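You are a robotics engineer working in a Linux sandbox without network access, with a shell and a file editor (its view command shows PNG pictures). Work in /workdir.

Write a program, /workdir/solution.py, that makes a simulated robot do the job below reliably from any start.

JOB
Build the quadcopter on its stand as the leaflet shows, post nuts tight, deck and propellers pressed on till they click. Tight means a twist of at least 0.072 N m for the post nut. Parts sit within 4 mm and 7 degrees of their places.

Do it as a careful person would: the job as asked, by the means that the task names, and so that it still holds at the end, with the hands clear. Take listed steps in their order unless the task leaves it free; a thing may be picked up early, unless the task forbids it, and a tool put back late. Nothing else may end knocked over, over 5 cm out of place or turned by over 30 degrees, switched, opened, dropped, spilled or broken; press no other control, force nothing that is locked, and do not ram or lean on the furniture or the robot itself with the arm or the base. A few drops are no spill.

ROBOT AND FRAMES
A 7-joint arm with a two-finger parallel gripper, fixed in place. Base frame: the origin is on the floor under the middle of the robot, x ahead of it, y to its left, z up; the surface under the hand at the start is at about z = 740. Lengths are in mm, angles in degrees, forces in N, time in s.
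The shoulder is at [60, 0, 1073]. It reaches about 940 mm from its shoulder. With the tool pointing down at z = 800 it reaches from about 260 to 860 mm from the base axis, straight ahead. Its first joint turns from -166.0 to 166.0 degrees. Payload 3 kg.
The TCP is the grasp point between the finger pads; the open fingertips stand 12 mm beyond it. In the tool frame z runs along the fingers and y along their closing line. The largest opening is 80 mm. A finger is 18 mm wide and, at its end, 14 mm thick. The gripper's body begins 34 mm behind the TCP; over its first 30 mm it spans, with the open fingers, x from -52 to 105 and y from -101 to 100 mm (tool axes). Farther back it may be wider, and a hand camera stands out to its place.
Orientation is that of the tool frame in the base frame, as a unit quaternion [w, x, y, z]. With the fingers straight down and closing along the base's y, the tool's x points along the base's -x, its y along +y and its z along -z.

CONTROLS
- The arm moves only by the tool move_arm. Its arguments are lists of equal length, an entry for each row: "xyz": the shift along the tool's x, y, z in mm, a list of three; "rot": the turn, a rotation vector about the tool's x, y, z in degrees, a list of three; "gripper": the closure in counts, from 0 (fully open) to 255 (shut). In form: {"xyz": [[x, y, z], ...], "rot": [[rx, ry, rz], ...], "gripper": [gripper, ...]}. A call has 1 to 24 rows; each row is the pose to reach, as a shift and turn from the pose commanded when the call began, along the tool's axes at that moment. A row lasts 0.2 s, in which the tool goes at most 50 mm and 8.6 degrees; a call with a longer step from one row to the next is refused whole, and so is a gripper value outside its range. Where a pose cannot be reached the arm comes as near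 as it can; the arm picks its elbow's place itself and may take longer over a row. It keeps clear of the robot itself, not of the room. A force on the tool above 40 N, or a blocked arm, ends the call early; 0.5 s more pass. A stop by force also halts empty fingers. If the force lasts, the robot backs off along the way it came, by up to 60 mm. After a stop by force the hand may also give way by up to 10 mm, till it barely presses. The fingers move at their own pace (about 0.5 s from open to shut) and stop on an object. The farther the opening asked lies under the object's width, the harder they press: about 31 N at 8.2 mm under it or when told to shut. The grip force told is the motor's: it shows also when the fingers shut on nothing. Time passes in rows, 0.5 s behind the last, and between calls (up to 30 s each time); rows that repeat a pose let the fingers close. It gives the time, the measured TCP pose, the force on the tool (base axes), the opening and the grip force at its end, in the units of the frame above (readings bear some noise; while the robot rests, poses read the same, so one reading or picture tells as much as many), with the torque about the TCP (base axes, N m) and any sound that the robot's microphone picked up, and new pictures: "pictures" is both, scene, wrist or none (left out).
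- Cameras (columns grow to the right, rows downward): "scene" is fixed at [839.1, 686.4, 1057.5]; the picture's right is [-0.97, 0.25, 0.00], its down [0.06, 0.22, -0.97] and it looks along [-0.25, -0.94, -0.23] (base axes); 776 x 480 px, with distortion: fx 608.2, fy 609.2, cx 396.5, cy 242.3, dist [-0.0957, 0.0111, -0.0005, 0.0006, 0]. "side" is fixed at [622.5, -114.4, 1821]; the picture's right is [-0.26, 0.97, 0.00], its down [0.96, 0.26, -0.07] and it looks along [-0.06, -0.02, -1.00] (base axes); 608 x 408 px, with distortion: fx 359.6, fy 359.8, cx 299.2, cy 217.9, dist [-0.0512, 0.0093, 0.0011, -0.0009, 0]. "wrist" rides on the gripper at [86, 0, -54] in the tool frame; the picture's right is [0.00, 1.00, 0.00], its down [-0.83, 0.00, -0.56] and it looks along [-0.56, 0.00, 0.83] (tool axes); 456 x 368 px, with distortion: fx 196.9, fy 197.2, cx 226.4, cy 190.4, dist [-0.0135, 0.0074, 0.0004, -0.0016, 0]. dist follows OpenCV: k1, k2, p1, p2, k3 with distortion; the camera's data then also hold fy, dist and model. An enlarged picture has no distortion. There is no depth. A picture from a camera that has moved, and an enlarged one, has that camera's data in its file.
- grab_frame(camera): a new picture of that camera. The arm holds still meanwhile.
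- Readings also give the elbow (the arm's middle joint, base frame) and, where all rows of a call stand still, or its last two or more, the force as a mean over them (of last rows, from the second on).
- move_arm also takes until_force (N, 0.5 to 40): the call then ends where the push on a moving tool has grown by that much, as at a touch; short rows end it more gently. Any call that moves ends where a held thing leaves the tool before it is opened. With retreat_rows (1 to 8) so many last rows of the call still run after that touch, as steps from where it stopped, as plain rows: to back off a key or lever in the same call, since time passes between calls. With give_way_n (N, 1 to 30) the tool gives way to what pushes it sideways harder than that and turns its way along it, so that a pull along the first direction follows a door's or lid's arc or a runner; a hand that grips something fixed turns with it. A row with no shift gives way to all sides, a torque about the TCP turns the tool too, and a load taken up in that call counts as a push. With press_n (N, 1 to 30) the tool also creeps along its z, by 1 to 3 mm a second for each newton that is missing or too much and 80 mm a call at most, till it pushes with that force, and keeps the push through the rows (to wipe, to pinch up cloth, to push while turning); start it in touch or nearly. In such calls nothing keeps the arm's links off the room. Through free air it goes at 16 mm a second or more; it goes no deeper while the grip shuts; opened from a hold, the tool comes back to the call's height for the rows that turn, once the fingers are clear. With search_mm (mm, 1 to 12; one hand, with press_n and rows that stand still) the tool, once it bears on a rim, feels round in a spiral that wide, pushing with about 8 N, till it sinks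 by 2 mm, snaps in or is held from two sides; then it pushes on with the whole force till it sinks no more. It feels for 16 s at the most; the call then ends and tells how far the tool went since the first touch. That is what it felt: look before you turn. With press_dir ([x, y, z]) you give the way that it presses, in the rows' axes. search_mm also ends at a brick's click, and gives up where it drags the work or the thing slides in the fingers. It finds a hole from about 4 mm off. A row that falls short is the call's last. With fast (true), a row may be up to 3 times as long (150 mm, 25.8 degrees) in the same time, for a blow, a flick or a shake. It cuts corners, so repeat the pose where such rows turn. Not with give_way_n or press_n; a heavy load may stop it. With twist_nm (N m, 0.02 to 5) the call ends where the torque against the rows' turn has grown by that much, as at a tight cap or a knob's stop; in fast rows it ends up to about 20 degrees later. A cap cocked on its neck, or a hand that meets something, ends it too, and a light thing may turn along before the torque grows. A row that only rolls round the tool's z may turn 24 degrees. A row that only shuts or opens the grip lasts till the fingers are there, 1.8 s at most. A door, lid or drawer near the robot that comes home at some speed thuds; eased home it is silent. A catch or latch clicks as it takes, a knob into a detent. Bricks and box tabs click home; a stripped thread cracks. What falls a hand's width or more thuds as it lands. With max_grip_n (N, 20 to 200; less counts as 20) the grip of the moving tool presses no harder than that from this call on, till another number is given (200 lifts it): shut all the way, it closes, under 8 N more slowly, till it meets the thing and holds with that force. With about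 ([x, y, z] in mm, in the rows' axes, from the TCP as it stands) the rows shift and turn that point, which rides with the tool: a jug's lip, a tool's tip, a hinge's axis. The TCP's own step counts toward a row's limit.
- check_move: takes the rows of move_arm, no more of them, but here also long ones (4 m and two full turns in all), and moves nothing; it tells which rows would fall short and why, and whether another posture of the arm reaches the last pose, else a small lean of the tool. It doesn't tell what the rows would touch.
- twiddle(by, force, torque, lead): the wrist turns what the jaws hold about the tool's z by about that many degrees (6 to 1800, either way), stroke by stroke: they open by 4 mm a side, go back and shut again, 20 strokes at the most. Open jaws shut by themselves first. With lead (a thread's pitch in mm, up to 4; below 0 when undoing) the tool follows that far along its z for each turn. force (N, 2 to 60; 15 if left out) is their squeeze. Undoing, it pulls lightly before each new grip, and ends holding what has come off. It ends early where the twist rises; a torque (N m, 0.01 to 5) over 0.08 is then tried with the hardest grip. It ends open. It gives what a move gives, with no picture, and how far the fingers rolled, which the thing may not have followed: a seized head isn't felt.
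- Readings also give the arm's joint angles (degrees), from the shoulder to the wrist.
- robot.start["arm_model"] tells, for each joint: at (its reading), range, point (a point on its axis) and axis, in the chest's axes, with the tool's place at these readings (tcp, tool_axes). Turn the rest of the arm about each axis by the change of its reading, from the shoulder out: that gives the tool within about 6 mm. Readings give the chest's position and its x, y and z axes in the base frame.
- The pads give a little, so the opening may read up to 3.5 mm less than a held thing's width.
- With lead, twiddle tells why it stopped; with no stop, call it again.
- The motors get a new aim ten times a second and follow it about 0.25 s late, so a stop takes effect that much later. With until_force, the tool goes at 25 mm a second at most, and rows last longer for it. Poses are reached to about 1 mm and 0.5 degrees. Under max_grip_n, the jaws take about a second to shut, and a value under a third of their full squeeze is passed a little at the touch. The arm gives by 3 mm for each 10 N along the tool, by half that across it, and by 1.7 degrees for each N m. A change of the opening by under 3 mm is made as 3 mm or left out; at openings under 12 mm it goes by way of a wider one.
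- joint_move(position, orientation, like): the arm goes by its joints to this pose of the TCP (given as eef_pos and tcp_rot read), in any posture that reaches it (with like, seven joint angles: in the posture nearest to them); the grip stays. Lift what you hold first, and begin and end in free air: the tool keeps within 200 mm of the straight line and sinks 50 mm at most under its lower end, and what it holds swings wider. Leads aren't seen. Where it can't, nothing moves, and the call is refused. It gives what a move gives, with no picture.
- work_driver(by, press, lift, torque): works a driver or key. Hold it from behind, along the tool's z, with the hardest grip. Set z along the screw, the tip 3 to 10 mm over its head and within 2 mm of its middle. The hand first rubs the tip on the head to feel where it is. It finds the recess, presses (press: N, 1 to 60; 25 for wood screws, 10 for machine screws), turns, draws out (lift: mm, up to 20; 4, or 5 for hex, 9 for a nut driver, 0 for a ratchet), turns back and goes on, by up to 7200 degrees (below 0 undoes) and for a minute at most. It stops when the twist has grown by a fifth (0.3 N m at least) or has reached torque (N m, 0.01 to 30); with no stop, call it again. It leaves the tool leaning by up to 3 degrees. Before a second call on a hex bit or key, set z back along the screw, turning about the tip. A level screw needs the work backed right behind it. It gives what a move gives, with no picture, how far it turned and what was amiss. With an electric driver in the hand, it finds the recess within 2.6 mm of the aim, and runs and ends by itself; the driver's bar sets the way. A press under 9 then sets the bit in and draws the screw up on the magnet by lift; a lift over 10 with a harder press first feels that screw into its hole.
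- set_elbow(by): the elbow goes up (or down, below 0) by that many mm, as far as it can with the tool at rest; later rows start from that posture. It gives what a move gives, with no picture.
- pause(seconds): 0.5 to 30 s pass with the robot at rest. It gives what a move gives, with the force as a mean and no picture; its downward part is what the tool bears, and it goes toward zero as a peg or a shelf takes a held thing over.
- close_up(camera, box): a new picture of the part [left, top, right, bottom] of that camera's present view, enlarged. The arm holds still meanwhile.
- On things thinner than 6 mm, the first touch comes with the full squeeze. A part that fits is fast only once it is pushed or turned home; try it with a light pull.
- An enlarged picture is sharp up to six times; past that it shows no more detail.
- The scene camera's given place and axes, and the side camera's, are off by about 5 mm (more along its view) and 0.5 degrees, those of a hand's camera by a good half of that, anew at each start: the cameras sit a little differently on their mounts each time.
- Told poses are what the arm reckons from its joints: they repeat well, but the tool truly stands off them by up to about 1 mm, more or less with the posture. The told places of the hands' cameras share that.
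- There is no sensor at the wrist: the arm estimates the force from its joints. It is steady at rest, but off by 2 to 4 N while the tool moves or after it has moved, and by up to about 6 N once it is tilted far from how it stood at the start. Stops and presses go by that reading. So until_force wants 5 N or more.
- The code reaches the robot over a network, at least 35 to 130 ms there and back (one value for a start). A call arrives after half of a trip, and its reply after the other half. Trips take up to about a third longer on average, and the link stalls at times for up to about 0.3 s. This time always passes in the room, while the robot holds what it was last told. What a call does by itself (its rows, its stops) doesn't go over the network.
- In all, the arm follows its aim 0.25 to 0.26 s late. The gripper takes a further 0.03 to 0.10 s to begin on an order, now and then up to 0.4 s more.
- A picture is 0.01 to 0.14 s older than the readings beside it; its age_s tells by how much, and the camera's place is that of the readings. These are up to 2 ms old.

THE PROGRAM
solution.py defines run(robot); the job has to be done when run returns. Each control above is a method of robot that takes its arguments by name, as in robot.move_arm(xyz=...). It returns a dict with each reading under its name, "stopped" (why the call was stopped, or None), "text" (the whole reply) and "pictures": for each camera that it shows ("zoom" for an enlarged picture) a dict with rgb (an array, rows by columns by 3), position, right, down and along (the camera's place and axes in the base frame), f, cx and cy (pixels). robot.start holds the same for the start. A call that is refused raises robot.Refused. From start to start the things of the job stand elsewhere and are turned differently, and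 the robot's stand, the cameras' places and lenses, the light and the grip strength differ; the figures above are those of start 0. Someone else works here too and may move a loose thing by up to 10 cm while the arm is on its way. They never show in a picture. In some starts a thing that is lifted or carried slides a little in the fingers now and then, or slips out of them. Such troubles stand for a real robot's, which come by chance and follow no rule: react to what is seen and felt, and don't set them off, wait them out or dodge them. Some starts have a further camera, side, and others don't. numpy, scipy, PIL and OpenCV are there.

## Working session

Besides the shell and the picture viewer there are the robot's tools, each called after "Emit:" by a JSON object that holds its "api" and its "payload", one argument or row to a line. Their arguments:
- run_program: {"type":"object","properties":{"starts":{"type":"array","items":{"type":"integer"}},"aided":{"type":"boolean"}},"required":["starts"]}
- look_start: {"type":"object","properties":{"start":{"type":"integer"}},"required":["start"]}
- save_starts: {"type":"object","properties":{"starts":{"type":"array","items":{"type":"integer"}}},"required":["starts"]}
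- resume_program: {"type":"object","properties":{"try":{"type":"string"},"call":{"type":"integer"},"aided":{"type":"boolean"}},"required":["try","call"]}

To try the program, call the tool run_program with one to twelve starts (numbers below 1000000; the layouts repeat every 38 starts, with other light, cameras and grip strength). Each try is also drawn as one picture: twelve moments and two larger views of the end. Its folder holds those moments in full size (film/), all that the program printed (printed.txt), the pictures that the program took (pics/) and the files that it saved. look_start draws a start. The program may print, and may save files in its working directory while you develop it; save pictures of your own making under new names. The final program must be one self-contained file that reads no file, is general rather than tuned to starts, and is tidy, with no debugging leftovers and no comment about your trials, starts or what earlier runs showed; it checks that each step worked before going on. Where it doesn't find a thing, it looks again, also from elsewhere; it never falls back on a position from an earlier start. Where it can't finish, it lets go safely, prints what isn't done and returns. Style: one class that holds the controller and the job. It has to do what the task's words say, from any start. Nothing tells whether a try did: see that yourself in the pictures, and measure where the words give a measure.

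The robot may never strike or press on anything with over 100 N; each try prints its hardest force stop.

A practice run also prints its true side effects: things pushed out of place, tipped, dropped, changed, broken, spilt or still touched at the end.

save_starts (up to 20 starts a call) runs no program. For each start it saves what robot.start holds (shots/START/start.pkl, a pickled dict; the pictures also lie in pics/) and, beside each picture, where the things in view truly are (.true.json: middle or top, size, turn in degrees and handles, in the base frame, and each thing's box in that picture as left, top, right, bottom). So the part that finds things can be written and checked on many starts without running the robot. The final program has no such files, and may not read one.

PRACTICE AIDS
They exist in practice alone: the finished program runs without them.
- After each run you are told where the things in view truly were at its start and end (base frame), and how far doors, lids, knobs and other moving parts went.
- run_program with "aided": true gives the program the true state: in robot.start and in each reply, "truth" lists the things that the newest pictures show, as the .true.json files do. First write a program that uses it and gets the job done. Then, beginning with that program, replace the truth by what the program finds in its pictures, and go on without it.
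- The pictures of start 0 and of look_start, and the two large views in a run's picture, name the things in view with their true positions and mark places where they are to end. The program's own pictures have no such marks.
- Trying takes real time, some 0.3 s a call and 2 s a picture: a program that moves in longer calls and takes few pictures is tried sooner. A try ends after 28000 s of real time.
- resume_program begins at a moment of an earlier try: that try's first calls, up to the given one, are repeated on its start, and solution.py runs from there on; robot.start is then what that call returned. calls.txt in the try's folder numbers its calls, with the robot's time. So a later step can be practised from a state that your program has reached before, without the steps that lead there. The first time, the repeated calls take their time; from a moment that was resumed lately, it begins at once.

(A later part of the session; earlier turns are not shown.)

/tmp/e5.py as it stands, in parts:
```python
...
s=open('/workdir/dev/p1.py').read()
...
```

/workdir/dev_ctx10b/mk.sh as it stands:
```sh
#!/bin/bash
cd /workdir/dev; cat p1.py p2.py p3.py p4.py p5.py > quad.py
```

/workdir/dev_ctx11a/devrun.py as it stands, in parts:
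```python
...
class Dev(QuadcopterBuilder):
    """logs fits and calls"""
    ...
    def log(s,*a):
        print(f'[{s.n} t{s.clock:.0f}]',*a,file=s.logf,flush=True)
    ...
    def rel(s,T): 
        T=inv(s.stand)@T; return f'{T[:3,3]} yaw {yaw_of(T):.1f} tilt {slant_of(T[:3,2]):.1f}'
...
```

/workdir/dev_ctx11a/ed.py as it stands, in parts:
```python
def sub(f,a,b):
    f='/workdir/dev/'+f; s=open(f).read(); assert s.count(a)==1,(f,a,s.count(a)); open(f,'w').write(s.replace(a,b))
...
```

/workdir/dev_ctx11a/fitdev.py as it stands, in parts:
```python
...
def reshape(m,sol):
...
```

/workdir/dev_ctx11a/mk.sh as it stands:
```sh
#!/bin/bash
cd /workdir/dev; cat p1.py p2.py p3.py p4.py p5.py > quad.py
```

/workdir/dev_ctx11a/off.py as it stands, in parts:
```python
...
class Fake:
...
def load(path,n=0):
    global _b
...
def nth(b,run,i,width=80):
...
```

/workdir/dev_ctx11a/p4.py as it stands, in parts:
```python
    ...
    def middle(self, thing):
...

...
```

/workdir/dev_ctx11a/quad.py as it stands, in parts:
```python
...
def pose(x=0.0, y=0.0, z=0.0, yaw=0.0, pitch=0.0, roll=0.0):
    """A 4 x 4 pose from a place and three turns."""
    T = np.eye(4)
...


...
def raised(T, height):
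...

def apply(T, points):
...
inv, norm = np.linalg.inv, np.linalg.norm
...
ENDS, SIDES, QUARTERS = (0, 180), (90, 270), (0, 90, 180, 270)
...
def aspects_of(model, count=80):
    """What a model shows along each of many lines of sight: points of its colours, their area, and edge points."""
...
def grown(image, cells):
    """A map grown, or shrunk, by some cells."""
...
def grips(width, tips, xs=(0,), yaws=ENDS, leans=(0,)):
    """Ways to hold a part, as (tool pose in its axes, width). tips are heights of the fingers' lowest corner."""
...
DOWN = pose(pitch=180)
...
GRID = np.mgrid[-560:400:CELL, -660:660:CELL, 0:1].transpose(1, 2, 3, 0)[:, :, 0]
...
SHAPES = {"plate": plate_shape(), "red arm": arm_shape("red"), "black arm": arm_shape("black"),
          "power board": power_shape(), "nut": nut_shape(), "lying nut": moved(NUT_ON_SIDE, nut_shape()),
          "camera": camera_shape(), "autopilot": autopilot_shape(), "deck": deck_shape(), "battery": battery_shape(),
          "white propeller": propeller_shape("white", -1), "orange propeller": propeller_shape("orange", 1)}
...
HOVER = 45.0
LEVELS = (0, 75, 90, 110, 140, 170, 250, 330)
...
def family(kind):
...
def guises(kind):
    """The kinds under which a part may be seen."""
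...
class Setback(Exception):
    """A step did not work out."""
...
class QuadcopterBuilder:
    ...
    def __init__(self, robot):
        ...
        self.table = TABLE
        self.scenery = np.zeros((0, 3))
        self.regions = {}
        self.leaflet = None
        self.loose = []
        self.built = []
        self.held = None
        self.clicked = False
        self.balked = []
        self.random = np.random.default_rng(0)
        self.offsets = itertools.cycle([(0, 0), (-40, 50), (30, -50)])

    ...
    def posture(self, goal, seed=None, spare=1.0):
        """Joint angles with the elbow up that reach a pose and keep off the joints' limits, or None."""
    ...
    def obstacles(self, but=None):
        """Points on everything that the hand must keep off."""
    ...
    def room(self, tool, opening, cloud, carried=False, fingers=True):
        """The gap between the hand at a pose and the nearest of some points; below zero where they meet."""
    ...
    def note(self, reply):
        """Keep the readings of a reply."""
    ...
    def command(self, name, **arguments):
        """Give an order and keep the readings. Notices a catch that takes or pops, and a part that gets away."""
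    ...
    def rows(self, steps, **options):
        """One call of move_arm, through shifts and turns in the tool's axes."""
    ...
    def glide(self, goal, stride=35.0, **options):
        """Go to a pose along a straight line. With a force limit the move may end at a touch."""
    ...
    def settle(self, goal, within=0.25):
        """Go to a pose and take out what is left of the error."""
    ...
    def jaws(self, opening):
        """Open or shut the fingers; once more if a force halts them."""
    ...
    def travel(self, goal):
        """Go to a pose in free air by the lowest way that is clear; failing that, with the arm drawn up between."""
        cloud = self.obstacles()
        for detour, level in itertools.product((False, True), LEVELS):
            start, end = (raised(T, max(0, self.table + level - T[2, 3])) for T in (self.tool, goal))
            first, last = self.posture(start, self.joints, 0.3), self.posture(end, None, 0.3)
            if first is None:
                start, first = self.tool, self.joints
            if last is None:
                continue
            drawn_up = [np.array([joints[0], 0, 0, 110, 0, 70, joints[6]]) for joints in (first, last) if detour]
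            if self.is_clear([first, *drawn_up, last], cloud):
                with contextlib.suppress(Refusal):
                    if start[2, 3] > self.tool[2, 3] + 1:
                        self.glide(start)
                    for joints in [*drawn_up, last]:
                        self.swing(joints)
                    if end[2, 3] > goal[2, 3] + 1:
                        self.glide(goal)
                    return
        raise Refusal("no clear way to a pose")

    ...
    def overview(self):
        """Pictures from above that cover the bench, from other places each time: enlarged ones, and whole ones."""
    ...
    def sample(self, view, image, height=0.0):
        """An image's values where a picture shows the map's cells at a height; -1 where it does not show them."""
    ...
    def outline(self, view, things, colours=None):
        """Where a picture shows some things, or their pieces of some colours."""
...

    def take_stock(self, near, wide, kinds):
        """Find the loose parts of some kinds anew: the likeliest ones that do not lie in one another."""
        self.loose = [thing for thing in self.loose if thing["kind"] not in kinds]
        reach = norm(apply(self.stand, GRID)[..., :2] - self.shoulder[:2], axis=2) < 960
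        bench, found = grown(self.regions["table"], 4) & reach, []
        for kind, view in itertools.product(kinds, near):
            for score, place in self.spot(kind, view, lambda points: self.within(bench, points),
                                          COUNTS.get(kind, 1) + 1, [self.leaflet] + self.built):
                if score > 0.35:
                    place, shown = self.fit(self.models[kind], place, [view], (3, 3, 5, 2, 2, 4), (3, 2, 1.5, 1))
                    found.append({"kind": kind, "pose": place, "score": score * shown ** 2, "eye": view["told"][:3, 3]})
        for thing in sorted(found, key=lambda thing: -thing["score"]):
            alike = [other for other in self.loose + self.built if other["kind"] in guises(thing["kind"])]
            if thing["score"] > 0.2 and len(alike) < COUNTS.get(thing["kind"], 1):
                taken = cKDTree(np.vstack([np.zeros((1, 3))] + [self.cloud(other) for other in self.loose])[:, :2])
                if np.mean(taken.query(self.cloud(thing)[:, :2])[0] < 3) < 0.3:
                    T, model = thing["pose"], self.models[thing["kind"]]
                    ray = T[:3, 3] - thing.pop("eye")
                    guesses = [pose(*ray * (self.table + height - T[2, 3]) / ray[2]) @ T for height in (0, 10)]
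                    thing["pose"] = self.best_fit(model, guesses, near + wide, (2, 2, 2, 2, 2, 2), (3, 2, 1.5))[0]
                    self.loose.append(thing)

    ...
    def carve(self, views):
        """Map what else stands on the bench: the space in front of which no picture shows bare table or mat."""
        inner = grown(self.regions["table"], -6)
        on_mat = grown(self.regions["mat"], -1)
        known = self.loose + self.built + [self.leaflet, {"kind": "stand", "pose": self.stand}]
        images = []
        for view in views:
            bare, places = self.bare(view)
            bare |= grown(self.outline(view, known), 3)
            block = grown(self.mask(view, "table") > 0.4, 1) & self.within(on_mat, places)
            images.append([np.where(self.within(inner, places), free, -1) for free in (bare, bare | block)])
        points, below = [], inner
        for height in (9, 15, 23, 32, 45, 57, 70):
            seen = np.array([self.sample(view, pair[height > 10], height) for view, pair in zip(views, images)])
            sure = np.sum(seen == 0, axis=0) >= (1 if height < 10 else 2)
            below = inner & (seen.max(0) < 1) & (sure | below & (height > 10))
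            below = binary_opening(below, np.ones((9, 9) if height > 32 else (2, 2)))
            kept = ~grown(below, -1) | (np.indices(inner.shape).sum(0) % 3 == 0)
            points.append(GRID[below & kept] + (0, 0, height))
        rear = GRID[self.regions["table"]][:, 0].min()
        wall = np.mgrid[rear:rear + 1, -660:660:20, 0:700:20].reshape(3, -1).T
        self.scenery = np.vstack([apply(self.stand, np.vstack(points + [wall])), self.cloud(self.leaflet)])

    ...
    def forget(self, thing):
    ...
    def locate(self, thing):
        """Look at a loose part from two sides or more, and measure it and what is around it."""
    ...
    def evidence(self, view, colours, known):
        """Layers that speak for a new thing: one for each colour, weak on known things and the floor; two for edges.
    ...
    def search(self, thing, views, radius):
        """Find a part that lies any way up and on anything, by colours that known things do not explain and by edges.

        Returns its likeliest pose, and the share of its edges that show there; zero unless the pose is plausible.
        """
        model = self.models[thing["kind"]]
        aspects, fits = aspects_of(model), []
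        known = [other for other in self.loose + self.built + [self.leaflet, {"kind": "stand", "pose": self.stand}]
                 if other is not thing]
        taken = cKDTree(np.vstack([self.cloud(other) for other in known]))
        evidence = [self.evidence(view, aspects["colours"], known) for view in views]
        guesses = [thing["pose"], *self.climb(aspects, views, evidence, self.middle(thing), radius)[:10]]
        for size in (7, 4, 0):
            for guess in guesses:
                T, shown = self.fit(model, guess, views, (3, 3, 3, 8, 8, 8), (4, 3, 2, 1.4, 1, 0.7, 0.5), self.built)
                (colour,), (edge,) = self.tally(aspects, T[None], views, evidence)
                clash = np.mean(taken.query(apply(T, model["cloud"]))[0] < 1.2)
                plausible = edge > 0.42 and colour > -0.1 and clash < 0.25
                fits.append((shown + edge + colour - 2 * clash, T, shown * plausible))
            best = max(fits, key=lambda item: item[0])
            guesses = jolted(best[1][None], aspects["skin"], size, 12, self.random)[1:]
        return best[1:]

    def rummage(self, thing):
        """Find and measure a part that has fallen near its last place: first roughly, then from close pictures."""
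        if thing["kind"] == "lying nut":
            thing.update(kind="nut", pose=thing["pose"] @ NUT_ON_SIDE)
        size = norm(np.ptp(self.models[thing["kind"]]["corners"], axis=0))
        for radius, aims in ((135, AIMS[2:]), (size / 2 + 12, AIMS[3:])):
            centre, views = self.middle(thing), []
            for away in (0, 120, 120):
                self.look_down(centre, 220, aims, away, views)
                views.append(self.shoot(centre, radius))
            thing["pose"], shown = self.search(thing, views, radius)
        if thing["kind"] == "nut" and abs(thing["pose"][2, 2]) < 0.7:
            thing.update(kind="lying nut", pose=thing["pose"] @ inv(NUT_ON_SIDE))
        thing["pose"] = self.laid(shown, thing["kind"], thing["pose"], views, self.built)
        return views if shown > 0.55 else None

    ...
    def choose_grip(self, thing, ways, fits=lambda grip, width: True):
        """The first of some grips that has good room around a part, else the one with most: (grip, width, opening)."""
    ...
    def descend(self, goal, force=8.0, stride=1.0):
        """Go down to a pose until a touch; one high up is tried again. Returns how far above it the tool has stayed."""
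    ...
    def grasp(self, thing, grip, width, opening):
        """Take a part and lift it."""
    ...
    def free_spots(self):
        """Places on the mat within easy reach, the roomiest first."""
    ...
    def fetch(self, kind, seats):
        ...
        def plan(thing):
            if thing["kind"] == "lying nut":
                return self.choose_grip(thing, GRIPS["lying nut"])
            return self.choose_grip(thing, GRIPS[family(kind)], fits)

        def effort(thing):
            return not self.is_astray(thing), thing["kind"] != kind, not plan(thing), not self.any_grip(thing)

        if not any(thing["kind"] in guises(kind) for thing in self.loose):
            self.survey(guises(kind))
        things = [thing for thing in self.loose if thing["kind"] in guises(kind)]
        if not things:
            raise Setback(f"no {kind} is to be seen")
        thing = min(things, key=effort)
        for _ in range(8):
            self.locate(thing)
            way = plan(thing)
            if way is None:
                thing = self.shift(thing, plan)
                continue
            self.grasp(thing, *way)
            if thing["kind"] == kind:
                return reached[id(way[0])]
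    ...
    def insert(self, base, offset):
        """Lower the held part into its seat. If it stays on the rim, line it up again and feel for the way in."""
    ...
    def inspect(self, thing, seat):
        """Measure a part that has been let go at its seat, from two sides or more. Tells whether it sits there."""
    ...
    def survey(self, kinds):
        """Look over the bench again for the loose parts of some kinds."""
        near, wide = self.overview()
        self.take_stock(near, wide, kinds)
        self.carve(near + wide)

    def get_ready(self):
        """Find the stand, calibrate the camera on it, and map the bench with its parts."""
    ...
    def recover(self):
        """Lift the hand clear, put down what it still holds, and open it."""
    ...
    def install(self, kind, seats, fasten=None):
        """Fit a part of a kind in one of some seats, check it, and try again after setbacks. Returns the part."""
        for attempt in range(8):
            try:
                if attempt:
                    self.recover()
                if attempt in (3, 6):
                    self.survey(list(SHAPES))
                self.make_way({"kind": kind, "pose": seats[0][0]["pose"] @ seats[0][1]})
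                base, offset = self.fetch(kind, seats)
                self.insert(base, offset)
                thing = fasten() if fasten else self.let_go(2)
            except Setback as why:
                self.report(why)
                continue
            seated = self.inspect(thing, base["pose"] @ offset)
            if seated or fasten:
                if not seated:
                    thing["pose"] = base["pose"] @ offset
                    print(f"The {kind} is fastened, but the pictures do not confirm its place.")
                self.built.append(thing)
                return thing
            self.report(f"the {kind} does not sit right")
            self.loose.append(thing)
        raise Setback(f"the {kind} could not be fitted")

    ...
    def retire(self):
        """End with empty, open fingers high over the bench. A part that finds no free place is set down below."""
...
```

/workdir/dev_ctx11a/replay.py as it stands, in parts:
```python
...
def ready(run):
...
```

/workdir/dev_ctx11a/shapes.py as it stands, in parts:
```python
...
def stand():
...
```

```bash
cd /workdir; cat dev/devrun.py dev/stub.py dev/replay.py dev/ed.py; cat /tmp/r146.py
```

```text
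import sys,time,pickle,traceback
sys.path.insert(0,'/workdir/dev')
from quad import *
import quad
np.set_printoptions(precision=2,suppress=True,linewidth=200)
KEYS="mean force,joints allow a turn about the tool's z of,stopped,text,clock,eef_pos,tcp_rot,wrist_force,torque,gripper_width,grasp_force,joint angles,elbow,chest position,chest axes,pictures,truth,arm_model,stops so far,strokes".split(",")
class Dev(QuadcopterBuilder):
    """logs fits and calls"""
    def __init__(s,robot):
        s.logf=open('log.txt','a'); s.n=0; s.pics=0; s.clock=0; s.last=None; s.t0=time.process_time()
        super().__init__(robot); s.n=0; s.truth=None
        class R:
            Refused=robot.Refused
            def __getattr__(_,name):
                def call(**k):
                    try: r=getattr(robot,name)(**k)
                    except robot.Refused as e:
                        s.log('REFUSED',name,e,'from',s.joints,s.tool[:3,3],'to',{a:np.round(b,2).tolist() for a,b in k.items()} if name=='joint_move' else ''); raise
                    if name=='close_up': s.shot=r
                    if r.get('truth') is not None: s.truth=r['truth']
                    return r
                return call
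        s.robot=R()
    def log(s,*a):
        print(f'[{s.n} t{s.clock:.0f}]',*a,file=s.logf,flush=True)
    def note(s,r):
        s.n+=1; s.clock=r.get('clock',0); s.reply=r
        if r.get('stopped') and 'as much as was asked' not in r['stopped']: s.log('   STOP:',r['stopped'][:100],'F',np.array(r['wrist_force']),'w',r['gripper_width'],'at',s.rel(pose(*r['eef_pos'])) if s.stand is not None else '')
        for key in r:
            if key not in KEYS and not key.startswith('stopped in'): s.log('   key:',key,r[key])
        return super().note(r)
    def shoot(s,*a,**k):
        b=s.tool; s.n+=1; s.view=super().shoot(*a,**k); d=step_of(inv(b)@s.tool)
        return s.view
    def rel(s,T): 
        T=inv(s.stand)@T; return f'{T[:3,3]} yaw {yaw_of(T):.1f} tilt {slant_of(T[:3,2]):.1f}'
    def fit(s,model,T,views,*a,**k):
        r=super().fit(model,T,views,*a,**k); s.last=(model,r,views,a[2] if len(a)>2 else k.get('blockers',()))
        s.fits=getattr(s,'fits',[])+[s.last]; return r
    def snap(s,tag,T=None):
        c=[f for f in getattr(s,'fits',[]) if T is None or np.allclose(f[1][0],T,atol=1e-6)] or [s.last]
        model,(T,sh),views,bl=c[-1]; s.fits=[]; ims=[]
        for v in views[-2:]:
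            im=np.clip(v['smooth'],0,255).astype(np.uint8)
            idx=s.visible(model,T,v,bl)
            for p in project(v,apply(inv(v['told']@s.mount)@T,model['points'][idx])): cv2.circle(im,(int(round(p[0])),int(round(p[1]))),0,(0,255,0),-1)
            ims.append(im)
        s.pics+=1; cv2.imwrite(f'o{s.pics:03d}_{tag.replace(" ","_")}.jpg',np.hstack(ims)[:,:,::-1],[1,92]); return f'shown {sh:.2f} o{s.pics:03d}'
    def locate(s,t):
        s.fits=[]; before=s.middle(t)
        try: super().locate(t)
        finally:
            n=len(s.fits); s.log('locate',t['kind'],s.rel(t['pose']),f'moved {norm(s.middle(t)-before):.1f} fits {n}',s.snap('loc_'+t['kind'],t['pose']) if s.last else '')
    def true_off(s,t):
        m=s.middle(t); c=[x for x in s.truth or [] if x['name'].split()[-1]==t['kind'].split()[-1].replace('autopilot','board')]
        if not c: return ''
        x=min(c,key=lambda x:norm(x['centre']-m))
        return f"TRUE {np.round((x['centre']-m)@s.tool[:3,:3],1)} tilt {x['tilt']}" if norm(x['centre']-m)<40 else ''
    def check_held(s,*a,**k):
        s.fits=[]; b=s.held['pose']
        try: return super().check_held(*a,**k)
        finally:
            n=len(s.fits)
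            if n: s.keep('held',s.view,kind=s.held['kind'],before=b,after=s.held['pose'])
            if s.held: s.log('  held',s.held['kind'],'w',s.width,'d',step_of(s.held['pose']@inv(b))[3:],'dp',s.held['pose'][:3,3]-b[:3,3],'fits',n,s.snap('held',s.tool@s.held['pose']) if n else '',s.true_off({**s.held,'pose':s.tool@s.held['pose']}))
    def remeasure(s,base,views):
        b=base['pose']
        try: return super().remeasure(base,views)
        finally: s.log('  base',base['kind'],step_of(inv(b)@base['pose']),s.snap('base'))
    def grasp(s,t,g,w,o):
        s.log('grasp',t['kind'],'grip',g[:3,3],f'yaw {yaw_of(g):.0f} lean {slant_of(g[:3,2]):.0f} w {w} o {o}')
        super().grasp(t,g,w,o)
    def descend(s,goal,*a,**k):
        r=super().descend(goal,*a,**k); s.log('  descend left',round(r,2),'err',step_of(inv(goal)@s.tool),'F',s.force); return r
    def set_down(s,*a,**k):
        t=super().set_down(*a,**k); s.log('set down',t['kind'],s.rel(t['pose'])); return t
    def inspect(s,t,seat):
        r=super().inspect(t,seat); s.log('inspect',t['kind'],r,step_of(inv(seat)@t['pose']),s.snap('insp',t['pose']),s.true_off(t)); return r
    def state(s): return {k:getattr(s,k) for k in ('stand','table','scenery','regions','leaflet','loose','built','held','mount','gains','opening','eye')}
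    def save(s,tag):
        s.log('SAVE',tag,f'cpu {time.process_time()-s.t0:.0f}'); pickle.dump(s.state(),open(f'state_{tag}.pkl','wb'))
def _keep(s,tag,v,**k):
    import pickle
    d=dict(tag=tag,n=s.n,rgb=s.shot['pictures']['zoom']['rgb'],told=v['told'],f=v['f'],centre=v['centre'],tool=v['tool'],width=v['width'],mount=s.mount,gains=s.gains,truth=s.truth,**k)
    with open('held.pkl','ab') as f: pickle.dump(d,f)
Dev.keep=_keep
_fp=Dev.fit_pads
def fit_pads(s,v,g):
    s.fits=[]; r=_fp(s,v,g); s.log('pads',r,round(max(f[1][1] for f in s.fits),2),'mount',step_of(s.mount),'table',round(s.stand[2,3],2)); return r
Dev.fit_pads=fit_pads
def left(s,base,off): return step_of(inv(base['pose']@off)@s.tool@s.held['pose']) if s.held else ''
def wrapm(name,before=None,after=None):
    f=getattr(Dev,name)
    def g(s,*a,**k):
        if before: before(s,*a,**k)
        r=f(s,*a,**k)
        if after: after(s,r,*a,**k)
        return r
    setattr(Dev,name,g)
Dev.report=lambda s,why: (s.log('SETBACK',why),print('setback:',str(why)[:70]),s.save(f'back{s.n}'))
wrapm('install',lambda s,kind,*a: s.log('== INSTALL',kind),lambda s,*a: s.save(str(len(s.built))))
wrapm('drag',lambda s,t,tool,way: s.log('DRAG',t['kind'],s.rel(t['pose']),'tool',s.rel(tool)),lambda s,r,t,*a: s.log('  dragged to',s.rel(t['pose'])))
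def ins(s,base,off): s.seat=(base,off)
wrapm('insert',ins,lambda s,r,b,o: s.log('  inserted',left(s,b,o)))
wrapm('push',lambda s,f,c,**k: s.log('  push',f,k,'from',left(s,*s.seat)),lambda s,r,*a,**k: s.log('  pushed',left(s,*s.seat),s.force,'clicked',s.clicked))
wrapm('press_on',lambda s,t,f: s.log('  press_on',f),lambda s,r,t,f: s.log('  press_on done',s.clicked))
wrapm('survey',lambda s,k: s.log('SURVEY',k),lambda s,r,k: s.log('  surveyed',len(s.loose)))
wrapm('get_ready',None,lambda s,r: (s.save('ready'),s.log(len(s.loose),'things')))
_tw=Dev.twiddle
STRIP=()
def twiddle(s,by,**k):
    r=_tw(s,by,**k); s.log('  twiddle',by,k,r,'z',round(s.tool[2,3],1),'F',s.force)
    import os
    if r[1] and int(os.getcwd().split('start')[-1]) in STRIP and sum(t['kind']=='nut' for t in s.built)==3:
        for tq in (0.11,0.15,0.2,0.27,0.35): s.log('  STRIP',tq,_tw(s,90,torque=tq),s.reply['stopped'])
    return r
Dev.twiddle=twiddle
def whole(robot,state=None):
    b=Dev(robot)
    try: b.work()
    except Exception as e: b.log(traceback.format_exc()); print(repr(e),len(b.built))
    b.log('END',len(b.built),s_(b)); b.save('end')
def s_(b): return b.reply.get('stops so far')
import sys; sys.path.insert(0,'/workdir/dev')
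from devrun import *
def run(robot): whole(robot)
"""offline replay of get_ready on a try's saved pictures"""
from off import *
np.set_printoptions(precision=2,suppress=True,linewidth=200)
class Replay(QuadcopterBuilder):
    def shoot(s,*a,**k):
        v=nth(s,s.run,s.i,s.width); v['reading']=v['tool']; s.tool=v['tool']; s.i+=1
        v['held']=[{**s.held,'pose':s.tool@s.held['pose']}] if s.held else []
        return v
    def travel(s,*a): pass
    def swing(s,*a): pass
    def glide(s,*a,**k): pass
    def look_down(s,*a,**k): pass
def ready(run):
    import os
    n=int(run.split('start')[1]); b=Replay(Fake(n)); b.run=run; b.i=0; f=f'/workdir/runs/{run}/state_ready.pkl'
    if os.path.exists(f): b.__dict__.update(pickle.load(open(f,'rb'))); return b
    b.get_ready(); print('pictures used',b.i,'loose',len(b.loose))
    pickle.dump({k:getattr(b,k) for k in ('stand','table','scenery','regions','leaflet','loose','built','held','mount','gains','opening','eye')},open(f,'wb'))
    return b
def rel(b,T):
    T=inv(b.stand)@T; return f'{T[:3,3]} yaw {yaw_of(T):.1f} tilt {slant_of(T[:3,2]):.1f}'
def sub(f,a,b):
    f='/workdir/dev/'+f; s=open(f).read(); assert s.count(a)==1,(f,a,s.count(a)); open(f,'w').write(s.replace(a,b))
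def method(f,name,new):
    import re
    f='/workdir/dev/'+f; s=open(f).read(); a=s.index(f'    def {name}(')
    m=re.search(r'\n\n(    def |    @|    # ---|\Z)',s[a:]); b=a+m.start()+1 if m else len(s)
    open(f,'w').write(s[:a]+new.strip('\n')+'\n'+s[b:] if new else s[:a]+s[b+1:])
from replay import *
b=ready('030_start146')
P=b.stand@pose(z=19.3)
b.built=[{'kind':'plate','pose':P}]+[{'kind':k,'pose':P@pose(yaw=y)@pose(58.15,0,3.2)} for k,y in (("red arm",45),("red arm",315),("black arm",135),("black arm",225))]+[{'kind':'power board','pose':P@pose(z=7.6)},{'kind':'autopilot','pose':P@pose(z=26.8)},{'kind':'deck','pose':P@pose(z=34.7)},{'kind':'camera','pose':P@pose(48,0,3.1)}]
b.loose=[t for t in b.loose if family(t['kind']) in('propeller','battery')]
t=[t for t in b.loose if t['kind']=='battery'][0]; b.width=80
for i in (238,247,255):
    v=nth(b,b.run,i,80); c=b.ground(v,np.array([[228.,186]]),b.table)[0]
    t['pose']=pose(*c); b.i=i
    views=b.rummage(t); print(i,'up',t['pose'][:3,2],rel(b,t['pose']),views is not None)
    b.mend_map(t,views); w=b.any_grip(t)
    if w: T=t['pose']@w[0]; print('  grip lean',slant_of(T[:3,2]),'xz',T[2,0],'up in tool',w[0][2,:3],'lev',levelling(w[0][2,:3]),w[1:])
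for i in (244,245,246,253,254,261):
    v=nth(b,b.run,i,80); print(i,rel(b,v['tool']),'xz',round(v['tool'][2,0],2))
```

```bash
cd /workdir; cat runs/030_start146/printed.txt | head -30; cat dev/last.py; cat dev/off.py | head -60; dev/py dev/last.py 030_start146 328 352 2 4 400
```

```text
Trying again: the lying nut slipped out of the fingers
Trying again: the battery slipped out of the fingers
Trying again: the battery slipped out of the fingers
Trying again: the fingers met something beside the battery
Trying again: no battery is to be seen
Trying again: no battery is to be seen
Trying again: no battery is to be seen
Trying again: no battery is to be seen
Trying again: no battery is to be seen
Giving up: the battery could not be fitted
Not fitted: 1 x battery, 2 x white propeller, 2 x orange propeller
"""last.py RUN from to [step cols width]: the program's pictures by their order"""
import sys,glob,cv2,numpy as np
run=sys.argv[1]; a,b=int(sys.argv[2]),int(sys.argv[3]); st,cols,w=[int(x) for x in sys.argv[4:7]] if len(sys.argv)>4 else (1,4,340)
fs=sorted(glob.glob(f'/workdir/runs/{run}/pics/*_zoom.png'),key=lambda f:int(f.split('/')[-1].split('_')[0]))
calls=[l.split() for l in open(f'/workdir/runs/{run}/calls.txt') if 'close_up' in l]
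ims=[]
for i in list(range(len(fs)))[a:b or None:st]:
    im=cv2.resize(cv2.imread(fs[i]),(w,w*373//456),interpolation=cv2.INTER_AREA); cv2.putText(im,f'{i} c{calls[i][0]} t{calls[i][1]}',(3,14),0,.45,(0,255,255),1); ims.append(im)
while len(ims)%cols: ims.append(ims[0]*0)
cv2.imwrite('/tmp/a.png',np.vstack([np.hstack(ims[i:i+cols]) for i in range(0,len(ims),cols)])); print(len(fs))
import sys,pickle,json,numpy as np,cv2
sys.path.insert(0,'/workdir/dev')
from quad import *
from sheet import sheet
class Fake:
    def __init__(s,n=0):
        s.start=pickle.load(open(f'/workdir/shots/{n}/start.pkl','rb'))
def fat(v):
    v=dict(v); v['smooth']=v['smooth'].astype(np.float32); v['tone']=np.log(v['smooth']+25); v['masks']={}; return v
_b=None
def load(path,n=0):
    global _b
    if _b is None: _b=QuadcopterBuilder(Fake(n))
    d=pickle.load(open(path,'rb'))
    b=_b; b.stand=d['stand']; b.mount=d['mount']; b.gains=d['gains']; b.table=b.stand[2,3]
    return b,[fat(v) for v in d['views']],d
def img(v,g=1): return np.clip(v['smooth']*g,0,255).astype(np.uint8)
def draw(b,im,v,model,T,col=(255,0,255),s=1):
    idx=b.visible(model,T,v)
    px=project(v,apply(inv(v['told']@b.mount)@T,model['points'][idx]))
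    for p in px: cv2.circle(im,(int(round((p[0]+.5)*s-.5)),int(round((p[1]+.5)*s-.5))),0,col,-1)
    return im
def mosaic(b,vs,s=0.6,X=(300,-480),Y=(-620,620),z=0):
    xs=np.arange(X[0],X[1],-1/s)[::-1]; ys=np.arange(Y[0],Y[1],1/s)
    gx,gy=np.meshgrid(xs,ys,indexing='ij')
    P=apply(b.stand,np.c_[gx.ravel(),gy.ravel(),np.full(gx.size,z)])
    out=np.zeros((gx.size,3),np.uint8); best=np.full(gx.size,1e9)
    for v in vs:
        cam=v['told']@b.mount
        px=project(v,apply(inv(cam),P)).astype(np.float32)
        ok=(px>1).all(1)&(px[:,0]<454)&(px[:,1]<371)
        d=norm(P[:,:2]-cam[:2,3],axis=1); m=ok&(d<best)
        im=cv2.remap(img(v,b.gains),px.reshape(*gx.shape,2),None,cv2.INTER_LINEAR).reshape(-1,3)
        out[m]=im[m]; best[m]=d[m]
    return out.reshape(*gx.shape,3)
import glob
K={'frame plate':'plate','red motor arm':'red arm','black motor arm':'black arm','power board':'power board','autopilot board':'autopilot','flight camera':'camera','small battery':'battery','post nut':'nut','battery deck':'deck','orange propeller':'orange propeller','white propeller':'white propeller'}
def truth(n):
    T={}
    for f in glob.glob(f'/workdir/shots/{n}/pics/*.true.json'):
        for t in json.load(open(f))['things']: T[tuple(t['centre'])]=t
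    return [dict(t,kind=K[t['name']]) for t in T.values()]
def mid(b,kind,T):
    c=b.models[kind]['corners']; return apply(T,(c.min(0)+c.max(0))/2)
def world(b,vs,s=0.52):
    im=mosaic(b,vs,s).copy()
    def put(P,col):
        q=apply(inv(b.stand),P)
        for p,c in zip(q,col): cv2.circle(im,(int((p[1]+620)*s),int((p[0]+480)*s)),0,tuple(int(x) for x in c),-1)
    S=b.scenery[np.argsort(b.scenery[:,2])]
    put(S,cv2.applyColorMap(np.clip((S[:,2]-740)*3.5,0,255).astype(np.uint8),cv2.COLORMAP_TURBO)[:,0,::-1])
    for t in b.loose:
        P=b.cloud(t)[::4]; put(P,[(0,255,0)]*len(P))
        p=apply(inv(b.stand),t['pose'][:3,3]); cv2.putText(im,t['kind'][:3],(int((p[1]+620)*s)+6,int((p[0]+480)*s)-6),0,.35,(255,255,255),1)
    return im
def builder():
    global _b
    if _b is None: _b=QuadcopterBuilder(Fake(0))
    return _b
def helds(run):
352
```

View /tmp/a.png

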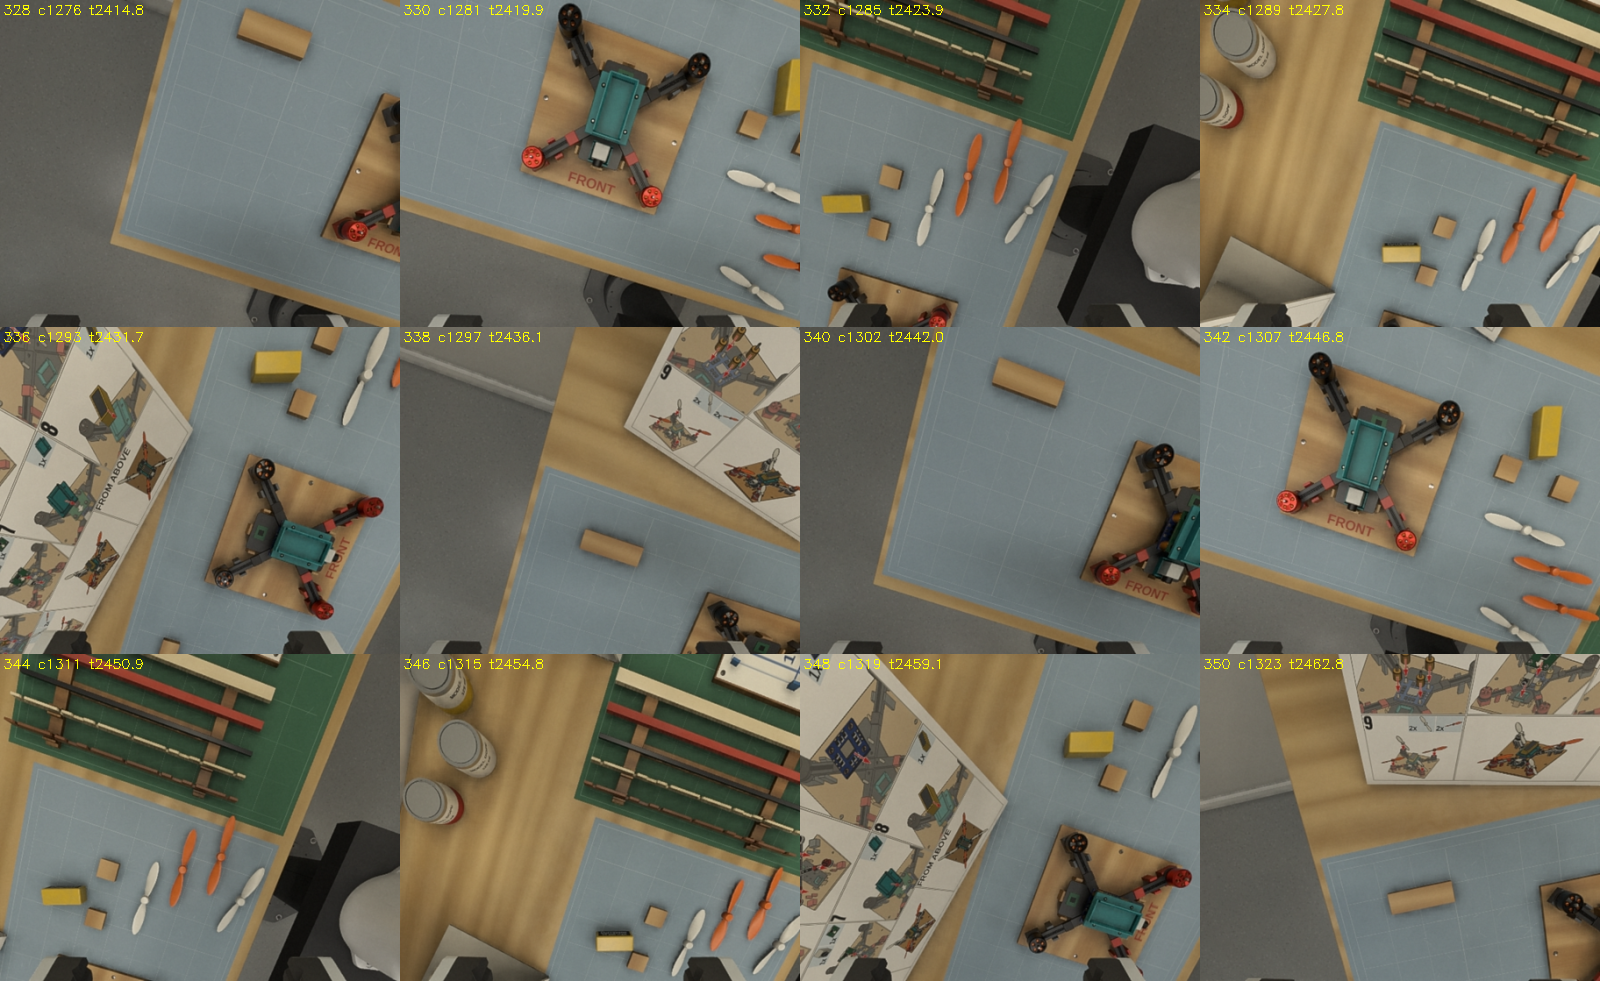

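```bash
cd /workdir; cat > /tmp/e1.py <<'EOF'
from ed import *
sub('p2.py','''        cloud = self.obstacles()
        for detour, level in itertools.product((False, True), LEVELS):
''','''        # The elbow wanders off to the side while the wrist turns a nut.
        if abs(self.joints[2]) > 30:
            with contextlib.suppress(Refusal):
                self.command("set_elbow", by=300)
        cloud = self.obstacles()
        for detour, level in itertools.product((False, True), LEVELS):
''')
sub('p2.py','''        self.balked = []
''','''        self.balked = []
        self.searched = []
''')
sub('p5.py','''        """Look over the bench again for the loose parts of some kinds."""
        near, wide = self.overview()
        self.take_stock(near, wide, kinds)
        self.carve(near + wide)
''','''        """Look over the bench again for the loose parts of some kinds. Returns the pictures."""
        near, wide = self.overview()
        self.take_stock(near, wide, kinds)
        self.carve(near + wide)
        return near + wide
''')
sub('p3.py','''    def take_stock(self, near, wide, kinds):
''','''    def known(self, but=None):
        """The things whose shapes and places are known."""
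        things = self.loose + self.built + [self.leaflet, {"kind": "stand", "pose": self.stand}]
        return [thing for thing in things if thing is not but]

    def take_stock(self, near, wide, kinds):
''')
sub('p3.py','''        known = self.loose + self.built + [self.leaflet, {"kind": "stand", "pose": self.stand}]
        images = []
''','''        images = []
''')
sub('p3.py','''self.outline(view, known), 3)''','''self.outline(view, self.known()), 3)''')
sub('p4.py','''        aspects, fits = aspects_of(model), []
        known = [other for other in self.loose + self.built + [self.leaflet, {"kind": "stand", "pose": self.stand}]
                 if other is not thing]
''','''        aspects, known, fits = aspects_of(model), self.known(thing), []
''')
sub('p4.py','''    def rummage(self, thing):
''','''    def suspect(self, kind, views):
        """Note a part that shows nowhere upright as fallen, at the largest new patch of its colours not yet searched."""
        colours = [colour for colour in self.patterns[kind]["groups"] if colour not in ("steel", "label")]
        layers = (self.evidence(view, colours, self.known())[..., :-2] for view in views)
        samples = np.array([self.sample(view, layer.max(2) > 0.5, 8) for view, layer in zip(views, layers)])
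        shares = np.sum(samples > 0, axis=0) / (np.sum(samples >= 0, axis=0) + 1)
        bench = grown(self.regions["table"], -3) & ~grown(self.regions["green"], 3)
        places = apply(self.stand, GRID)
        for place in self.searched:
            bench &= norm(places - place, axis=2) > 50
        scores = cv2.GaussianBlur(shares ** 2 * bench * (0.15 + self.regions["mat"]), (0, 0), 2.5)
        if scores.max() > 0.005:
            self.searched.append(places.reshape(-1, 3)[scores.argmax()])
            self.loose.append({"kind": kind, "pose": pose(*self.searched[-1]), "fallen": True})

    def rummage(self, thing):
''')
sub('p4.py','''        if not any(thing["kind"] in guises(kind) for thing in self.loose):
            self.survey(guises(kind))
        things = [thing for thing in self.loose if thing["kind"] in guises(kind)]
        if not things:
            raise Setback(f"no {kind} is to be seen")
        thing = min(things, key=effort)
''','''        stock = lambda: [thing for thing in self.loose if thing["kind"] in guises(kind)]
        if not stock():
            views = self.survey(guises(kind))
            if not stock():
                self.suspect(kind, views)
        if not stock():
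            raise Setback(f"no {kind} is to be seen")
        thing = min(stock(), key=effort)
''')
sub('p5.py','''        for attempt in range(8):
            try:
                if attempt:
                    self.recover()
                if attempt in (3, 6):
''','''        for attempt in range(12):
            try:
                if attempt:
                    self.recover()
                if attempt in (3, 6, 9):
''')
EOF
dev/py /tmp/e1.py; dev/mk.sh; awk 'length>120' dev/quad.py
cat > /tmp/r146b.py <<'EOF'
from replay import *
b=ready('030_start146')
P=b.stand@pose(z=19.3)
b.built=[{'kind':'plate','pose':P}]+[{'kind':k,'pose':P@pose(yaw=y)@pose(58.15,0,3.2)} for k,y in (("red arm",45),("red arm",315),("black arm",135),("black arm",225))]+[{'kind':'power board','pose':P@pose(z=7.6)},{'kind':'autopilot','pose':P@pose(z=26.8)},{'kind':'deck','pose':P@pose(z=34.7)},{'kind':'camera','pose':P@pose(48,0,3.1)}]+[{'kind':'nut','pose':P@pose(yaw=y)@pose(20,20,10.9)} for y in QUARTERS]
b.loose=[t for t in b.loose if family(t['kind']) in('propeller',)]
for a in (328,340):
    views=[nth(b,b.run,i,80) for i in range(a,a+12)]
    for kind in SHAPES:
        b.searched=[]; n=len(b.loose); out=[]
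        for k in range(3):
            b.suspect(kind,views)
            if len(b.loose)>n: out.append(apply(inv(b.stand),b.loose.pop()['pose'][:3,3])[:2].round().tolist())
        print(a,kind,out)
EOF
dev/py /tmp/r146b.py
```

```text
        """Note a part that shows nowhere upright as fallen, at the largest new patch of its colours not yet searched."""
328 plate [[-104.0, -72.0], [-468.0, 344.0], [-112.0, 228.0]]
328 red arm [[-104.0, -72.0], [-468.0, 344.0], [-112.0, 228.0]]
328 black arm [[-104.0, -72.0], [-468.0, 344.0], [-112.0, 228.0]]
328 power board []
328 nut [[-104.0, 212.0], [-424.0, 464.0]]
328 lying nut [[-104.0, 212.0], [-424.0, 464.0]]
328 camera [[-420.0, 432.0], [156.0, -388.0], [-440.0, 340.0]]
328 autopilot [[-420.0, 432.0], [156.0, -388.0], [-440.0, 340.0]]
328 deck []
328 battery [[-104.0, 212.0], [-424.0, 464.0]]
328 white propeller [[-420.0, 428.0], [156.0, -388.0], [-52.0, -388.0]]
328 orange propeller []
340 plate [[-108.0, 228.0], [-452.0, 484.0], [-104.0, -76.0]]
340 red arm [[-108.0, 228.0], [-452.0, 484.0], [-104.0, -76.0]]
340 black arm [[-108.0, 228.0], [-452.0, 484.0], [-104.0, -76.0]]
340 power board []
340 nut [[-112.0, 208.0], [-420.0, 472.0]]
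340 lying nut [[-112.0, 208.0], [-420.0, 472.0]]
340 camera [[144.0, -388.0], [44.0, -388.0], [-32.0, -388.0]]
340 autopilot [[144.0, -388.0], [44.0, -388.0], [-32.0, -388.0]]
340 deck []
340 battery [[-112.0, 208.0], [-420.0, 472.0]]
340 white propeller [[144.0, -388.0], [44.0, -388.0], [-32.0, -388.0]]
340 orange propeller []
```

```bash
cd /workdir; sed -i 's/"""Note a part that shows nowhere upright as fallen, at the largest new patch of its colours not yet searched."""/"""Note a part that shows nowhere upright as fallen: at the largest new patch of its colours."""/' dev/p4.py; dev/mk.sh; ls shots | tr '\n' ' '; cat > /tmp/r146c.py <<'EOF'
from replay import *
import sys
run=sys.argv[1]
class R(Replay):
    def overview(s):
        r=super().overview(); s.views=r[0]+r[1]; return r
n=int(run.split('start')[1]); b=R(Fake(n)); b.run=run; b.i=0; b.get_ready()
all_=list(b.loose)
for t in all_:
    b.loose=[o for o in all_ if o is not t]; b.searched=[]; n=len(b.loose); out=[]
    for k in range(3):
        b.suspect(t['kind'].replace('lying ',''),b.views)
        if len(b.loose)>n: out.append(int(norm(b.loose.pop()['pose'][:2,3]-b.middle(t)[:2])))
    print(t['kind'],out,end='; ')
print()
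EOF
(dev/py /tmp/r146c.py 030_start146 & dev/py /tmp/r146c.py 030_start149; wait)
```

```text
0 1 10 11 12 13 14 146 149 15 152 16 17 18 19 2 26 27 3 30 31 35 38 39 4 40 41 42 43 44 45 46 47 48 5 52 6 7 8 9 white propeller [33, 37, 173]; white propeller [34, 37, 214]; black arm [6, 51, 442]; deck [4]; lying nut [8, 543]; lying nut [7, 726]; orange propeller [33, 30]; red arm [40, 31, 321]; black arm [31, 37, 441]; orange propeller [32, 35]; power board [14]; lying nut [6, 480]; camera [0, 181, 72]; autopilot [8, 173, 289]; red arm [42, 18, 497]; lying nut [6, 760]; plate [6, 55, 60]; battery [12, 336]; 
white propeller [37, 34, 295]; white propeller [34, 37, 116]; battery [20, 210]; black arm [41, 12, 461]; lying nut [6, 384]; red arm [41, 35, 422]; lying nut [5, 512]; plate [6, 51, 59]; red arm [40, 36, 468]; black arm [30, 42, 463]; deck [12]; power board [14]; orange propeller [34, 30]; orange propeller [36, 27]; lying nut [5, 479]; autopilot [11, 242, 245]; lying nut [5, 471]; camera [7, 402, 379]; 
```

```bash
cd /workdir; sed -n 690,704p runs/030_start149/calls.txt | cut -c1-200; ls runs | tail -5; cat dev/droprun.py; ls /tmp/*.py | head -50
```

```text
690 1296.2 s move_arm
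691 1297.7 s move_arm
692 1356.4 s twiddle
693 1422.9 s twiddle
694 1492.5 s twiddle
695 1511.2 s twiddle
696 1512.4 s move_arm
697 1513.9 s pause
698 1514.0 s close_up
699 1519.6 s move_arm
700 1521.2 s move_arm
701 1524.8 s move_arm
702 1528.3 s move_arm
703 1530.8 s move_arm
704 1534.3 s move_arm
030_start150
030_start151
030_start152
030_start153
032_start149
"""the whole job, with parts dropped on purpose now and then"""
from droptest import *
def test(robot,p=0.3,kinds=None,most=99):
    n=int(os.getcwd().split('start')[-1]); rng=np.random.default_rng(n); done=set(); ins=Dev.insert; drops=[]
    def insert(b,base,off):
        k=len(b.built); kind=b.held['kind']
        chance=p*(1.5 if family(kind) in('arm','propeller') else 1)
        if k in done or len(drops)>=most or (done.add(k) or rng.random()>chance): return ins(b,base,off)
        top=max([b.cloud(x)[:,2].max() for x in b.built]+[b.table+28]); seat=base['pose']@off
        for _ in range(50):
            xy=rng.uniform(-1,1,2)*(85,115)
            place=pose(*apply(b.stand,(*xy,0))[:2],top+rng.uniform(25,45),yaw_of(seat)+rng.uniform(-50,50)); tool=place@inv(b.held['pose'])
            if b.posture(tool) is not None: break
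        b.log('== DROP',kind,xy); drops.append(kind)
        b.travel(tool); b.command('pause',seconds=0.5)
        held,b.held=b.held,None; P=b.tool@held['pose']; b.jaws(min(80,held['width']+20))
        b.loose.append({'kind':kind,'pose':pose(*P[:2,3],b.table,yaw_of(P)),'fallen':True})
        raise Setback('DROPPED '+kind)
    Dev.insert=insert
    Dev.report=lambda s,why: (s.log('SETBACK',why),s.save(f'back{s.n}'))
    whole(robot); print(len(drops),'drops')
/tmp/c.py
/tmp/d1.py
/tmp/d2.py
/tmp/d3.py
/tmp/d4.py
/tmp/d5.py
/tmp/d6.py
/tmp/e.py
/tmp/e1.py
/tmp/e2.py
/tmp/e3.py
/tmp/e4.py
/tmp/e5.py
/tmp/e6.py
/tmp/ed.py
/tmp/ends.py
/tmp/h.py
/tmp/leaf.py
/tmp/m.py
/tmp/pad.py
/tmp/quad_before.py
/tmp/r146.py
/tmp/r146b.py
/tmp/r146c.py
/tmp/r149.py
/tmp/s1.py
/tmp/s2.py
/tmp/s3.py
/tmp/t.py
/tmp/t1.py
/tmp/t10.py
/tmp/t11.py
/tmp/t12.py
/tmp/t13.py
/tmp/t14.py
/tmp/t15.py
/tmp/t16.py
/tmp/t17.py
/tmp/t18.py
/tmp/t19.py
/tmp/t2.py
/tmp/t20.py
/tmp/t21.py
/tmp/t22.py
/tmp/t3.py
/tmp/t4.py
/tmp/t5.py
/tmp/t6.py
/tmp/t7.py
/tmp/t8.py
```

```bash
cd /workdir; cat > dev/res149.py <<'EOF'
from devrun import *
def test(robot):
    class Shim:
        Refused=robot.Refused
        start=pickle.load(open('/workdir/shots/149/start.pkl','rb'))
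        def __getattr__(s,n): return getattr(robot,n)
    b=Dev(Shim()); b.__dict__.update(pickle.load(open('/workdir/runs/030_start149/state_ready.pkl','rb')))
    b.note(robot.start); b.opening=b.width
    P=b.stand@pose(z=19.3); plate={'kind':'plate','pose':P}
    arms={y:{'kind':k,'pose':P@pose(yaw=y)@pose(58.15,0,3.2)} for k,y in (("red arm",45),("red arm",315),("black arm",135),("black arm",225))}
    b.built=[plate,*arms.values(),{'kind':'power board','pose':P@pose(z=7.6)}]+[{'kind':'nut','pose':P@pose(yaw=y)@pose(20,20,10.9)} for y in QUARTERS]
    b.loose=[t for t in b.loose if family(t['kind']) in('propeller','battery','deck','camera','autopilot')]
    b.log('start',b.joints,b.rel(b.tool),b.reply['elbow'])
    cmd=b.command
    def command(name,**k):
        j=b.joints; r=cmd(name,**k)
        if name=='set_elbow': b.log('ELBOW',j,'->',b.joints,r['elbow'],r['text'][:300]); print('elbow',j,b.joints)
        return r
    b.command=command
    try:
        b.recover()
        b.install("camera", [(plate, pose(48, 0, 3.1))])
        b.install("autopilot", [(plate, pose(z=26.8))])
        deck = b.install("deck", [(plate, pose(z=34.7, yaw=yaw)) for yaw in ENDS], b.press_home)
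        # tip the battery over and forget it
        t=[t for t in b.loose if t['kind']=='battery'][0]; b.locate(t)
        way=b.choose_grip(t,grips(59.4,(13.6,),yaws=SIDES))
        if way:
            b.grasp(t,*way)
            for spot,yaw in itertools.product(b.free_spots()[:5],range(0,360,30)):
                tool=pose(*spot[:2],b.table+55,yaw,55)@DOWN
                if b.posture(tool) is not None and b.room(tool,70,b.obstacles(),True)>23: break
            b.travel(raised(tool,50)); b.glide(raised(tool,-20)); b.command('pause',seconds=1); b.held=None; b.jaws(80); b.glide(raised(tool,80)); b.log('TIPPED at',b.rel(tool))
        else: b.forget(t); b.log('no tip')
        b.install("battery", [(deck, pose(z=3.8, yaw=yaw)) for yaw in ENDS])
        for corner, colour in ((45, "white"), (225, "white"), (135, "orange"), (315, "orange")):
            seats = [(arms[corner], pose(54.9, 0, 23.3, yaw)) for yaw in ENDS]
            t=b.install(colour + " propeller", seats, b.press_home)
            if corner in(45,135):
                seat=b.seat[0]['pose']@b.seat[1]; b.built.pop()
                for turn in (10,-10):
                    way=b.choose_grip(t,grips(14,(2,)))
                    b.log('TWIST',turn,way is not None)
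                    if not way: break
                    tool=t['pose']@way[0]; b.travel(raised(tool,30)); b.jaws(way[2]); b.settle(raised(tool,10)); b.descend(tool); b.jaws(0)
                    b.log('  w',b.width,b.reply['torque'],b.force)
                    for k in range(5):
                        r=b.rows([[0,0,0,0,0,turn/5]]*2,twist_nm=0.1); b.log('  turn',b.rel(b.tool),r['torque'],r['stopped'],r.get('heard'))
                        if r['stopped']: break
                    b.jaws(way[2]); b.glide(raised(b.tool,HOVER),15); b.inspect(t,seat)
                b.built.append(t)
    except Exception as e: b.log(traceback.format_exc()); print(repr(e),len(b.built))
    b.retire(); b.log('END')
EOF
cat > solution.py <<'EOF'
import sys; sys.path.insert(0,'/workdir/dev')
from res149 import test
def run(robot): test(robot)
EOF
```

```text
(no output)
```

Emit:
{"api": "resume_program", "payload": {
  "try": "030_start149",
  "call": 697
}}

```text
start 149: the program ran to its end; ended at 2174 s after 525 calls; force stops 0; side effects: none; picture: runs/033_start149/film.png
truly, at the start (base frame, mm): frame plate middle [570.0, 438.0, 749.0], turned -122.0 degrees; red motor arm middle [297.0, 374.0, 755.0], turned -94.0 degrees; red motor arm middle [348.0, 498.0, 755.0], turned 144.0 degrees; black motor arm middle [496.0, 575.0, 755.0], turned 172.0 degrees; black motor arm middle [647.0, 598.0, 755.0], turned -133.0 degrees; power board middle [513.0, 100.0, 752.0], turned -90.0 degrees; autopilot board middle [509.0, 20.0, 753.0], turned -1.0 degrees; flight camera middle [646.0, 127.0, 751.0], turned -177.0 degrees; small battery middle [688.0, -95.0, 753.0], turned 176.0 degrees; post nut middle [568.0, 164.0, 747.0], turned -174.0 degrees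; post nut middle [615.0, 209.0, 747.0], turned -141.0 degrees; post nut middle [521.0, 176.0, 749.0], turned -41.0 degrees; post nut middle [509.0, -73.0, 747.0], turned 120.0 degrees; battery deck middle [655.0, 14.0, 748.0], turned 168.0 degrees; orange propeller middle [337.0, 138.0, 747.0], turned 150.0 degrees; white propeller middle [320.0, -32.0, 747.0], turned -108.0 degrees
truly, at the end (base frame, mm): frame plate middle [458.0, 285.0, 770.0], turned -90.0 degrees; red motor arm middle [410.0, 237.0, 779.0], turned -135.0 degrees; red motor arm middle [410.0, 334.0, 779.0], turned 135.0 degrees; black motor arm middle [505.0, 333.0, 779.0], turned 45.0 degrees; black motor arm middle [506.0, 237.0, 779.0], turned -45.0 degrees; power board middle [458.0, 286.0, 771.0], turned 180.0 degrees; autopilot board middle [457.0, 285.0, 790.0], turned -90.0 degrees; flight camera middle [405.0, 285.0, 774.0], turned -90.0 degrees; small battery middle [457.0, 285.0, 812.0], turned 90.0 degrees; post nut middle [438.0, 305.0, 785.0], turned -91.0 degrees; post nut middle [478.0, 305.0, 785.0], turned -124.0 degrees; post nut middle [438.0, 265.0, 785.0], turned 180.0 degrees; post nut middle [478.0, 265.0, 785.0], turned -126.0 degrees; battery deck middle [458.0, 285.0, 803.0], turned -90.0 degrees; orange propeller middle [378.0, 366.0, 794.0], turned 135.0 degrees; white propeller middle [537.0, 365.0, 794.0], turned -136.0 degrees
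elbow [118.7  59.1 -78.5 133.8  73.2  62.3 -21.5] [ 82.9  17.8 -41.3 139.1  24.7  30.3   7.2]
```

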